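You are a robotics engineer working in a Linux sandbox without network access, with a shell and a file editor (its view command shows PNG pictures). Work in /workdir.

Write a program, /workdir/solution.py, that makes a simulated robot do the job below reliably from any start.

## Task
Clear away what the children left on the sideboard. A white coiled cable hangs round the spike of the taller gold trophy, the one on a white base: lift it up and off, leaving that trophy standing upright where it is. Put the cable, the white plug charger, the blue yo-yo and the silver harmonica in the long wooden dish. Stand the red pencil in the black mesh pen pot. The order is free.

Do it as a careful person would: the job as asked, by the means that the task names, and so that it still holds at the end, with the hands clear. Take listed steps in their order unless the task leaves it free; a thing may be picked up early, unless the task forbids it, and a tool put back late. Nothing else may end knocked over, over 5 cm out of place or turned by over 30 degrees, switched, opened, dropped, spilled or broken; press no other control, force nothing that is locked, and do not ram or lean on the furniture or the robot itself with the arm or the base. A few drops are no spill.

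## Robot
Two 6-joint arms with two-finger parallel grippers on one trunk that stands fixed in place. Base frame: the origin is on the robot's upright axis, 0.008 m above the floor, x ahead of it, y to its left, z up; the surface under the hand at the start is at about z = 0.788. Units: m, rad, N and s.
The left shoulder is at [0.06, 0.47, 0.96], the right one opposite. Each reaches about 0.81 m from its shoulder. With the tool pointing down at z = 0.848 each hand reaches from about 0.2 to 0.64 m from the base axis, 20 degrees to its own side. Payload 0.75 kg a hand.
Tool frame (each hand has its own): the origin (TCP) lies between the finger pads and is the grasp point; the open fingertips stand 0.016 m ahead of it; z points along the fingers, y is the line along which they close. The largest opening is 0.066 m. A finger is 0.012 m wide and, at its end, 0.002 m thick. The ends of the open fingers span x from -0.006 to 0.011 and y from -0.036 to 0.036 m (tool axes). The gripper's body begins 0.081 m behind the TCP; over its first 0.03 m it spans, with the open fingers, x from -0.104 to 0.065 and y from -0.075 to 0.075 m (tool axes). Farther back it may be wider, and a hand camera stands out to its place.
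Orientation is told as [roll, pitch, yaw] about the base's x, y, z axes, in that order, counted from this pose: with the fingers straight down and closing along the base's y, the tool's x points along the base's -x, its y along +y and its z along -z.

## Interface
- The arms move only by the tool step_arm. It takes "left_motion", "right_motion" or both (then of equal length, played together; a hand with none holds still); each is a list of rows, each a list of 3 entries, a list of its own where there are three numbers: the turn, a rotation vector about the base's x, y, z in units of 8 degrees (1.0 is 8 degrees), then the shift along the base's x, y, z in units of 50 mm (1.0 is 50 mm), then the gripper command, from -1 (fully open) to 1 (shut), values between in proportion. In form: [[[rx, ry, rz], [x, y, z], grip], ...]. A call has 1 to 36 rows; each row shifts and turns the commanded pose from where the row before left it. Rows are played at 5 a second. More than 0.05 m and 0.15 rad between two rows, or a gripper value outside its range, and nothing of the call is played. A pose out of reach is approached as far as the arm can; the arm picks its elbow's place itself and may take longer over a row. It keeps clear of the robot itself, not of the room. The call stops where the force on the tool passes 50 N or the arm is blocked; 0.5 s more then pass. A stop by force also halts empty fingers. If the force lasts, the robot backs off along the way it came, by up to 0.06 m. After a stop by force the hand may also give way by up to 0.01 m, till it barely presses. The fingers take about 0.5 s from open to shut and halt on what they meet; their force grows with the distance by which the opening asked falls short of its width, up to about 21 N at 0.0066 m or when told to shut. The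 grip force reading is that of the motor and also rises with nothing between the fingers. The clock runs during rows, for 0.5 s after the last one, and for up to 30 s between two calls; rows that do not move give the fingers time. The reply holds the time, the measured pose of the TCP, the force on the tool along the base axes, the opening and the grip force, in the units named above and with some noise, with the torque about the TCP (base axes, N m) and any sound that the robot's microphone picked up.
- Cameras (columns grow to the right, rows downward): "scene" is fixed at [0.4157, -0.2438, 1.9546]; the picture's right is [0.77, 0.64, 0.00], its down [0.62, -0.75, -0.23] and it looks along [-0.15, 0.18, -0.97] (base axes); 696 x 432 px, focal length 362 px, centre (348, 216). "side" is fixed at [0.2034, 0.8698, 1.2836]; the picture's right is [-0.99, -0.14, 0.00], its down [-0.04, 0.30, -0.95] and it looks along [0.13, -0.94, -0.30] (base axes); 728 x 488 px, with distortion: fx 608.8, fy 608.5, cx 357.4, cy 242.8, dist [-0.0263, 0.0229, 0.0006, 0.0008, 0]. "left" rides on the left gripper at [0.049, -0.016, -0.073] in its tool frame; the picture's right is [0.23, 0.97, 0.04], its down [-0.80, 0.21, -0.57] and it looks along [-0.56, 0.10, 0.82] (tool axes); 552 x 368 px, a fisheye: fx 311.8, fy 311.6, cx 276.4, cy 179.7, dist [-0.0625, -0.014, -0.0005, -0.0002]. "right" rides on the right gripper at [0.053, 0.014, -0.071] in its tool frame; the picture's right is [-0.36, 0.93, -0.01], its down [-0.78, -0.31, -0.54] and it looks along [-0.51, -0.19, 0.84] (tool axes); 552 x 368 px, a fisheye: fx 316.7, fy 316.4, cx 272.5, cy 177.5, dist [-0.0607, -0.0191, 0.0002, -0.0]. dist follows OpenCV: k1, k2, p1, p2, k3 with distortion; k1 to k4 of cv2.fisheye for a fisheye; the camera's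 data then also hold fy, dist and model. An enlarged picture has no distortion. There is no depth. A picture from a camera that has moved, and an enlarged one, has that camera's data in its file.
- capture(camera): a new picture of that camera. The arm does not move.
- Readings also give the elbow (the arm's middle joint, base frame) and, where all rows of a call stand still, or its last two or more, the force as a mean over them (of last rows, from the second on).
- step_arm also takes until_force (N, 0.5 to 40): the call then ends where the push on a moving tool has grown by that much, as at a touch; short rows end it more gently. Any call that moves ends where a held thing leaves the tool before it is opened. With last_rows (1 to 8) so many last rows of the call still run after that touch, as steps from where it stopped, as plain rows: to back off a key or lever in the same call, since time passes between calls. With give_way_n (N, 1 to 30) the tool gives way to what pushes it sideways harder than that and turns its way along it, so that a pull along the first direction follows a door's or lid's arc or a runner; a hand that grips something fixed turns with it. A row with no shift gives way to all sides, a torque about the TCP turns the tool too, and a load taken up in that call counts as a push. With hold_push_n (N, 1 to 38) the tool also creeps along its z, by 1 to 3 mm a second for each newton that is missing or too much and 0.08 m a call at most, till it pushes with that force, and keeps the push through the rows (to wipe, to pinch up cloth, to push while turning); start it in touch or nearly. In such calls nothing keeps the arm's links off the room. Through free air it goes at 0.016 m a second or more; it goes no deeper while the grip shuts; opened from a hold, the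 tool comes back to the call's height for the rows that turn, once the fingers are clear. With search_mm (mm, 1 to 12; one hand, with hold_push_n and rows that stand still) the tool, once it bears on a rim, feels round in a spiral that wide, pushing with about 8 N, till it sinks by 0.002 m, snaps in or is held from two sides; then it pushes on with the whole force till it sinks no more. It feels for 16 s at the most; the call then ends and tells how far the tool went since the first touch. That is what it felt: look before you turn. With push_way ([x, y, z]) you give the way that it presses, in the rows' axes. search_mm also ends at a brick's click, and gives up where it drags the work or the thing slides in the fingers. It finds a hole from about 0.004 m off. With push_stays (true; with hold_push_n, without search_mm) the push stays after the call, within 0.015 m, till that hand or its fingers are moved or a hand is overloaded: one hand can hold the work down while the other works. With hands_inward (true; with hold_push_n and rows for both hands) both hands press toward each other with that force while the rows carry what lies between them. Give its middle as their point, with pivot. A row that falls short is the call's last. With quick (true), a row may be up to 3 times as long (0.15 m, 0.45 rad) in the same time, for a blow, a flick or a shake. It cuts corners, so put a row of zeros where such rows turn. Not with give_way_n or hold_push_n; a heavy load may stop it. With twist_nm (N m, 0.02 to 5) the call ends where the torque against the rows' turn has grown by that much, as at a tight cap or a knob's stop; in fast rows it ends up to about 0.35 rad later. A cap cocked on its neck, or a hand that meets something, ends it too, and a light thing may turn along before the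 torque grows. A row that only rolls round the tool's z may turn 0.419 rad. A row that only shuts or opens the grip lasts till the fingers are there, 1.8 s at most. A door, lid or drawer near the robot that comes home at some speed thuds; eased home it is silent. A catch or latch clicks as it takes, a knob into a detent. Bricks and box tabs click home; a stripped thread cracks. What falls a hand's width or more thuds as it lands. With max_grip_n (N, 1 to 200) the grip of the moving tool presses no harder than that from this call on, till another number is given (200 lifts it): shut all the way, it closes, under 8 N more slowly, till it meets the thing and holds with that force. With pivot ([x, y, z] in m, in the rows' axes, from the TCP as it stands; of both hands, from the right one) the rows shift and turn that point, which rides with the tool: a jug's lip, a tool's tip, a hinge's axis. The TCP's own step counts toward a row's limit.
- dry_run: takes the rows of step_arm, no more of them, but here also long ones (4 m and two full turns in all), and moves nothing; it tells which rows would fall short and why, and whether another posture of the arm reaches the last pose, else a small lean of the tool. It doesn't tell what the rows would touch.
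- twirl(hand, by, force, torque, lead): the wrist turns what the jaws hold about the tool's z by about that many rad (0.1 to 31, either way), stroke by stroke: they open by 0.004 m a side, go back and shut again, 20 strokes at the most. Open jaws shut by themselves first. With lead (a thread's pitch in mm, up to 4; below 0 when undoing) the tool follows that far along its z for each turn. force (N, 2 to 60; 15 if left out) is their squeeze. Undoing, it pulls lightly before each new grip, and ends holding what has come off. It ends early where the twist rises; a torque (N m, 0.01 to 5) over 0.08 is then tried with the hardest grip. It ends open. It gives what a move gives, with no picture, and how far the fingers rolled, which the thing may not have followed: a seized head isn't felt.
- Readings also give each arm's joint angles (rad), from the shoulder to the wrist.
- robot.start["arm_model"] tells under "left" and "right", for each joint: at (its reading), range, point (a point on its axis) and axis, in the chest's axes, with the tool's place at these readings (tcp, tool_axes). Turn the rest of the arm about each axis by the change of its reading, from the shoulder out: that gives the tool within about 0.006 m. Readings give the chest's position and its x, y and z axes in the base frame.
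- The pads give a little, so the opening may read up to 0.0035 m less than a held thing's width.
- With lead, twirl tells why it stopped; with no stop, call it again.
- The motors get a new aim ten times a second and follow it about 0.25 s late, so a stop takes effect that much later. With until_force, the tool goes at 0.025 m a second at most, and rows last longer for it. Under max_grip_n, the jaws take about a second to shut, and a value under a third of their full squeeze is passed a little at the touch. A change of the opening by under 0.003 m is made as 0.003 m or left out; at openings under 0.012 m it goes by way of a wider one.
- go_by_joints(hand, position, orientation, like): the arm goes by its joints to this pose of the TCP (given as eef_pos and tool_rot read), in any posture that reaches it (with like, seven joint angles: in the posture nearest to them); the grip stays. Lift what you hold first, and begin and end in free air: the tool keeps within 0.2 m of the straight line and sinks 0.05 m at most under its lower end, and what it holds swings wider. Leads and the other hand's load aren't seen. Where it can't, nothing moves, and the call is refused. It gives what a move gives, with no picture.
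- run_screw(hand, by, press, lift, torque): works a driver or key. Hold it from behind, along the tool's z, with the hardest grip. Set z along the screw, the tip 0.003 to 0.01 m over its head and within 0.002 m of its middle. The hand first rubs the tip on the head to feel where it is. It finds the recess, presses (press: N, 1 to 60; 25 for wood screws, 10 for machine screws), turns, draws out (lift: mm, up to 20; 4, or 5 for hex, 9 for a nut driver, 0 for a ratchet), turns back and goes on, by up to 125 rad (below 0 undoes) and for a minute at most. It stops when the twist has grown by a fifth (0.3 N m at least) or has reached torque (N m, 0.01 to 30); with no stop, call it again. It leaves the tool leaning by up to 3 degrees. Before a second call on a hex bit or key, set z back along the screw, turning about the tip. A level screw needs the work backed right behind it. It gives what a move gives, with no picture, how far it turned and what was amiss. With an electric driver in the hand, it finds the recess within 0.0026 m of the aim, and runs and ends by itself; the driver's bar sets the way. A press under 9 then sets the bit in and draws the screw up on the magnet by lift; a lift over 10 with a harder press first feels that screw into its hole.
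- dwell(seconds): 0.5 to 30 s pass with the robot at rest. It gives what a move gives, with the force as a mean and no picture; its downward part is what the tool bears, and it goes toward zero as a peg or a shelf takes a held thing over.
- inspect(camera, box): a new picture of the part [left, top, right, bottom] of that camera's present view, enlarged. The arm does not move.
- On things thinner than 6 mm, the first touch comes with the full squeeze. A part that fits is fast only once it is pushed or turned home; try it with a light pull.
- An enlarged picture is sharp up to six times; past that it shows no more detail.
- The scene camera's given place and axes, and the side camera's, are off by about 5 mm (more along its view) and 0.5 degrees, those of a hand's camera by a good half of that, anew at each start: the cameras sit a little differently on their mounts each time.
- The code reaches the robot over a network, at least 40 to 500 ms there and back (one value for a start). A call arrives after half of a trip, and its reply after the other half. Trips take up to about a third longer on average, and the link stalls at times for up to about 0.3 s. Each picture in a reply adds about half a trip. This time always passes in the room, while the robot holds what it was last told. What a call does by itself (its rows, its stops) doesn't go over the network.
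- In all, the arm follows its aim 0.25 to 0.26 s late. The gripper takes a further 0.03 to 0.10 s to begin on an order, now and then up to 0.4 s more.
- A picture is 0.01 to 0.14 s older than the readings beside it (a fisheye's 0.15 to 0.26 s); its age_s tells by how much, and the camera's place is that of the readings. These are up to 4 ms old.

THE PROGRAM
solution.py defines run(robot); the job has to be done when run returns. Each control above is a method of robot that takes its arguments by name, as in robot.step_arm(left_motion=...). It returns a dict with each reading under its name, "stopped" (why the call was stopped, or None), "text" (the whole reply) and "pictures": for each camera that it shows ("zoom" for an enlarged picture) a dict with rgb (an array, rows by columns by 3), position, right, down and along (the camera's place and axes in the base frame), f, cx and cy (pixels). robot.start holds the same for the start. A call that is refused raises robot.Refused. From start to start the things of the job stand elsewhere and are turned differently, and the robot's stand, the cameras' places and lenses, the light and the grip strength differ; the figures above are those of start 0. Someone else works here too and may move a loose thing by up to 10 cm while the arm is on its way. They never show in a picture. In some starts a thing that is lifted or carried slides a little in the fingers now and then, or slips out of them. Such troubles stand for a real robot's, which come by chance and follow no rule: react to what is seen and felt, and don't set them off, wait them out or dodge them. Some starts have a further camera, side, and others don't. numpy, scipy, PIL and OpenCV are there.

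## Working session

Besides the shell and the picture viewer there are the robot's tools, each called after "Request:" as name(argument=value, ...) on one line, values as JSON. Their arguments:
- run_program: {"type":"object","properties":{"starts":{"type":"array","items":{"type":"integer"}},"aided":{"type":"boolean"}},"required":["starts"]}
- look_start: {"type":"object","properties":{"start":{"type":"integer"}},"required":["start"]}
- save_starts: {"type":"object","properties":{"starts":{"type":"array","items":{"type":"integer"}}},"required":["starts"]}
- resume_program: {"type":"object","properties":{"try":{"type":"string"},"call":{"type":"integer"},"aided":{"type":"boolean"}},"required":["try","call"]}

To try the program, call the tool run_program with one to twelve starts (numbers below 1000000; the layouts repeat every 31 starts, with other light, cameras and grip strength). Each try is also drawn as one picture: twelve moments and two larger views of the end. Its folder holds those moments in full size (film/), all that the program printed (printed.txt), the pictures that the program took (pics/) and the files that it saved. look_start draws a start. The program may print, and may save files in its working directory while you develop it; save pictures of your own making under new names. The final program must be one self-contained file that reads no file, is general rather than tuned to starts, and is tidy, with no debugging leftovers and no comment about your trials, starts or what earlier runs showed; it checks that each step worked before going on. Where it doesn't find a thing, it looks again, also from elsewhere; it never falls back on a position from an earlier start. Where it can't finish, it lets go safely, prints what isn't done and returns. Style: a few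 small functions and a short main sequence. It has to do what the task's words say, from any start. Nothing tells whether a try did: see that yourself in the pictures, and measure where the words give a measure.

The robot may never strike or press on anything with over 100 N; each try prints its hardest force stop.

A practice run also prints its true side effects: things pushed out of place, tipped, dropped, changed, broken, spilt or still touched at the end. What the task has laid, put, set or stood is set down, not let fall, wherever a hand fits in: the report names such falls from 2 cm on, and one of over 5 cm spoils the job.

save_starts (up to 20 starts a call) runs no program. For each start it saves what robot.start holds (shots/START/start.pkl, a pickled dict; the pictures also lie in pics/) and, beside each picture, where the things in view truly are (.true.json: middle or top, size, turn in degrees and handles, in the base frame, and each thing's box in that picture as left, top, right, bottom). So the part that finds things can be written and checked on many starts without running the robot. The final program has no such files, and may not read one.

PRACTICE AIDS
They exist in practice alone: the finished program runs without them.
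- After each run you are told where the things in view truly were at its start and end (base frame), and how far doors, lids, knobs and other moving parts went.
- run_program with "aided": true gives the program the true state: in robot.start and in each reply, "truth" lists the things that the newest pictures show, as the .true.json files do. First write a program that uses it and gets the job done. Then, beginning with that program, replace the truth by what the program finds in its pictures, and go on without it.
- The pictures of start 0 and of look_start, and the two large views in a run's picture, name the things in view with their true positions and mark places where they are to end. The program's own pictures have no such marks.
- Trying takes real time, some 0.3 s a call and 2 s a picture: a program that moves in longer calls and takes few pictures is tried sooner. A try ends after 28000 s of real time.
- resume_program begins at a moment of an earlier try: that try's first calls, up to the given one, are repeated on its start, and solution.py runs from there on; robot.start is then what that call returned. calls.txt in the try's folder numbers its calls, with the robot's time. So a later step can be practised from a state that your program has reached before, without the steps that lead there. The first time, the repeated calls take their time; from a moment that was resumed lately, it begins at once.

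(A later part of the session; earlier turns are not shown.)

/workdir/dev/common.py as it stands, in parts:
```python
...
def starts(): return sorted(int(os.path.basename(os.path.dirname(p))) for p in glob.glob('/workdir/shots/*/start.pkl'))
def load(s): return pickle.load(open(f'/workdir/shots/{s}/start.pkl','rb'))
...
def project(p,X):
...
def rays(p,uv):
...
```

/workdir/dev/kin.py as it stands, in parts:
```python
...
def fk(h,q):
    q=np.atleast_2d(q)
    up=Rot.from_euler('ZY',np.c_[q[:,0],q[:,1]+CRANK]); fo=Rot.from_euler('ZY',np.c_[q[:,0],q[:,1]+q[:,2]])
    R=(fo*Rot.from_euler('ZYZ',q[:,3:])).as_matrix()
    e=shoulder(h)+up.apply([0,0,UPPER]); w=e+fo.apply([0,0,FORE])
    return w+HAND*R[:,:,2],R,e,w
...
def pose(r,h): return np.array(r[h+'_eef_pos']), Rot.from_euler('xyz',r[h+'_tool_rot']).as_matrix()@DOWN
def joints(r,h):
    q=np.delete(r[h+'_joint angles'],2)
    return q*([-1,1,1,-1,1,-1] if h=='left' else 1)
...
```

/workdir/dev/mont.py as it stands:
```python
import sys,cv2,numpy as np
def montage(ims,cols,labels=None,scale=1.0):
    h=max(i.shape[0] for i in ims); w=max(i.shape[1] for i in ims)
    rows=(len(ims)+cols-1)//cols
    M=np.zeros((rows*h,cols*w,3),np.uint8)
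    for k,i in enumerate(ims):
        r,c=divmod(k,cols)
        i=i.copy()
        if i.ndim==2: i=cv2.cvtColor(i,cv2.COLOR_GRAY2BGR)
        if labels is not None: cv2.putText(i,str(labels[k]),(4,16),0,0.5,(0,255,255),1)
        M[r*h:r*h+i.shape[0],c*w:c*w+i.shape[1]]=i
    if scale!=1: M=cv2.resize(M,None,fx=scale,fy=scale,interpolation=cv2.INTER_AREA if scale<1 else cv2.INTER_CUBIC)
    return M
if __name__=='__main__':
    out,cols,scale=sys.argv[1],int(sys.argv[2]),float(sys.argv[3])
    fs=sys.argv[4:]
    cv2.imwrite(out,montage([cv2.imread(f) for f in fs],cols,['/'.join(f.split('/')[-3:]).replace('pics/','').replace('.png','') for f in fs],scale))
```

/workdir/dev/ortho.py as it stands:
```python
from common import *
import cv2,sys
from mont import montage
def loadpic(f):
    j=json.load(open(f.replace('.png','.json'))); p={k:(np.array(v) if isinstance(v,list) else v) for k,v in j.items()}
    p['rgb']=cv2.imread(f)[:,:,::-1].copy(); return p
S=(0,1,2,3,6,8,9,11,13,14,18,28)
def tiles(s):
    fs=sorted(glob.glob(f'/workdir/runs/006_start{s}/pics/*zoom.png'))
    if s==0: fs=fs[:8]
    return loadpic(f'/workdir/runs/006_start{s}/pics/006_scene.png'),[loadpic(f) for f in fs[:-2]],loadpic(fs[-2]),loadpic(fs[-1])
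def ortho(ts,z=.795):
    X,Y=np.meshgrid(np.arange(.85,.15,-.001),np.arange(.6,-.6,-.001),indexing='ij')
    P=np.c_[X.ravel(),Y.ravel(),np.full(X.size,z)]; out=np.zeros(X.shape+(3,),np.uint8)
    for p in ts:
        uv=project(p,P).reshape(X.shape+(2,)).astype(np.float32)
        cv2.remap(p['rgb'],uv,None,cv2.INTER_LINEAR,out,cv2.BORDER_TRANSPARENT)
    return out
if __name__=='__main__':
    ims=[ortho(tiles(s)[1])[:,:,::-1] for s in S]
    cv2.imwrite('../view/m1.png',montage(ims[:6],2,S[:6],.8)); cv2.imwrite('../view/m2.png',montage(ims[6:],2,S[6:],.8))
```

View /workdir/view/m1.png

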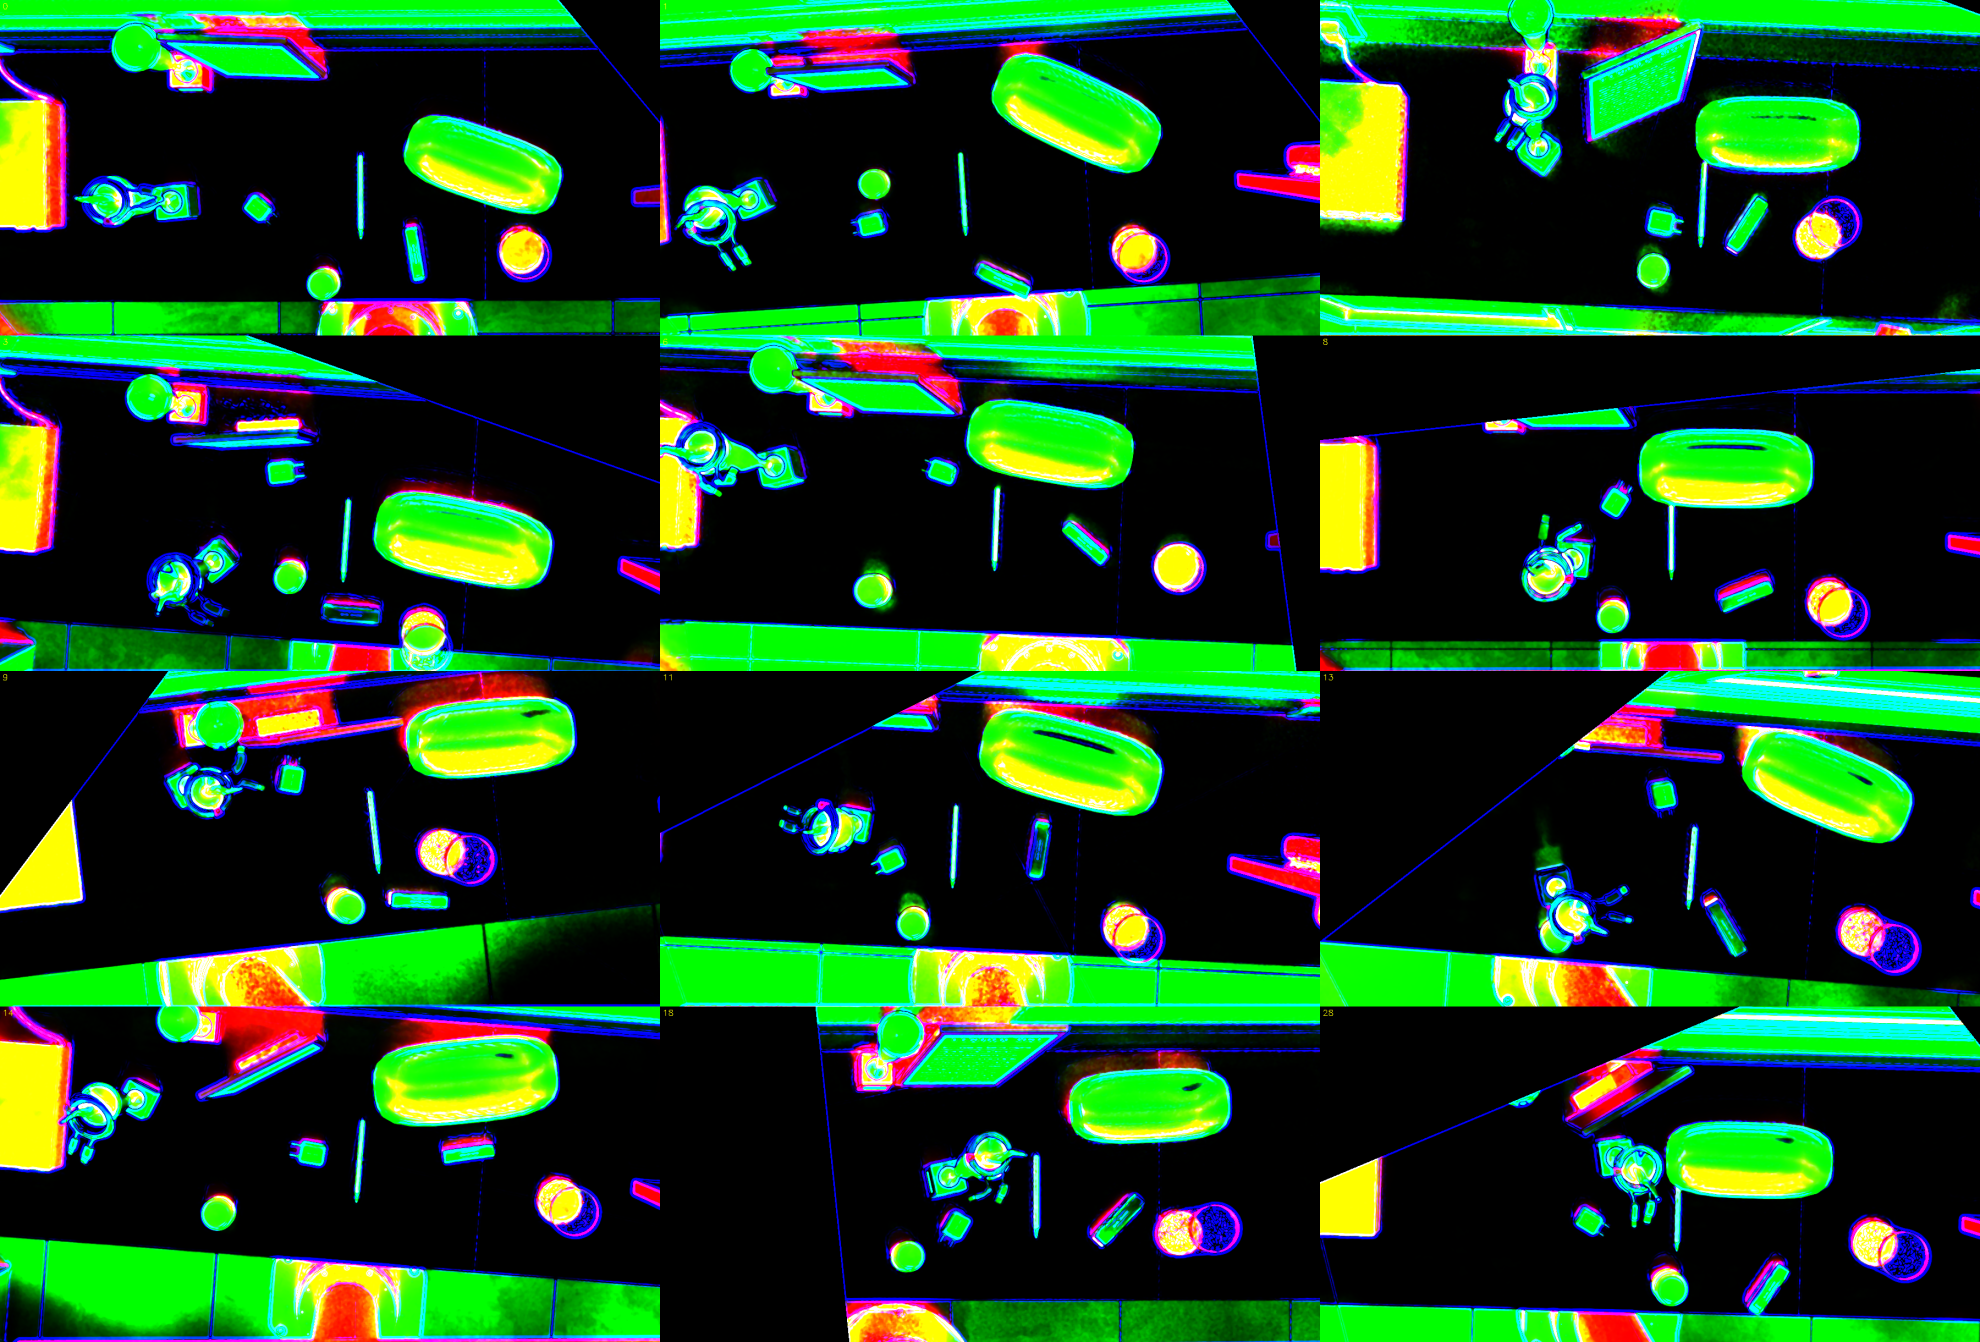

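```bash
cd /workdir/dev; cat > t6.py <<'EOF'
from ortho import *
from kin import *
from scipy.optimize import least_squares
ims=[]; obs=[]; e=[]
for s in starts():
    r=load(s)
    for h in('left','right'):
        p=r['pictures'][h]; p={k:(np.array(v) if isinstance(v,list) else v) for k,v in p.items()}; P,R=pose(r,h); e.append(np.abs(fk(h,joints(r,h))[0][0]-P).max())
        g=p['rgb'].astype(np.float32).mean(2)
        for sg in(1,-1):
            u,b=project(p,P+np.array([[.008,sg*.034,.016],[.008,sg*.04,-.005]])@R.T); d=(u-b)/np.linalg.norm(u-b)
            c=cv2.getRectSubPix(p['rgb'],(61,61),tuple(np.rint(u))); gg=cv2.resize(c.mean(2),None,fx=3,fy=3)
            lo,hi=np.percentile(gg,[2,60]); m=gg<(lo+hi)/2; vv,uu=np.nonzero(m); k=(uu*d[0]+vv*d[1]).argmax(); tip=(np.array([uu[k],vv[k]])+.5)/3-.5-30+np.rint(u)
            c=cv2.resize(c,None,fx=3,fy=3)[:,:,::-1].copy(); cv2.drawMarker(c,(91,91),(0,255,0),0,7); cv2.circle(c,(uu[k],vv[k]),2,(0,0,255),-1); ims.append(c)
            if np.linalg.norm(tip-u)<22: obs.append((sg,R.T@(p['position']-P),R.T@rays(p,tip)[0]))
print(max(e)); cv2.imwrite('../view/m1.png',montage(ims[:40],10))
SG,C,D=map(np.array,zip(*obs)); print(C.mean(0),C.std(0),C.min(0),C.max(0))
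def res(x):
    v=np.c_[0*SG+x[0],SG*x[1],0*SG+x[2]]-C; return (v-np.linalg.norm(v,axis=1)[:,None]*D).ravel()*1000
f=least_squares(res,[.008,.034,.016],loss='soft_l1'); print(f.x,len(obs),f.fun.reshape(-1,3).std(0),np.sqrt(np.diag(np.linalg.inv(f.jac.T@f.jac))))
EOF
python3 t6.py
```

```text
0.0009269176124511724
[ 0.05037178 -0.00058735 -0.07016502] [0.00365411 0.01450433 0.00197594] [ 0.04398384 -0.0181271  -0.07356879] [ 0.05677801  0.01954112 -0.06696085]
[0.00986245 0.03212078 0.01509544] 47 [1.92023649 1.97790979 0.97343449] [0.00071955 0.0006021  0.00149564]
```

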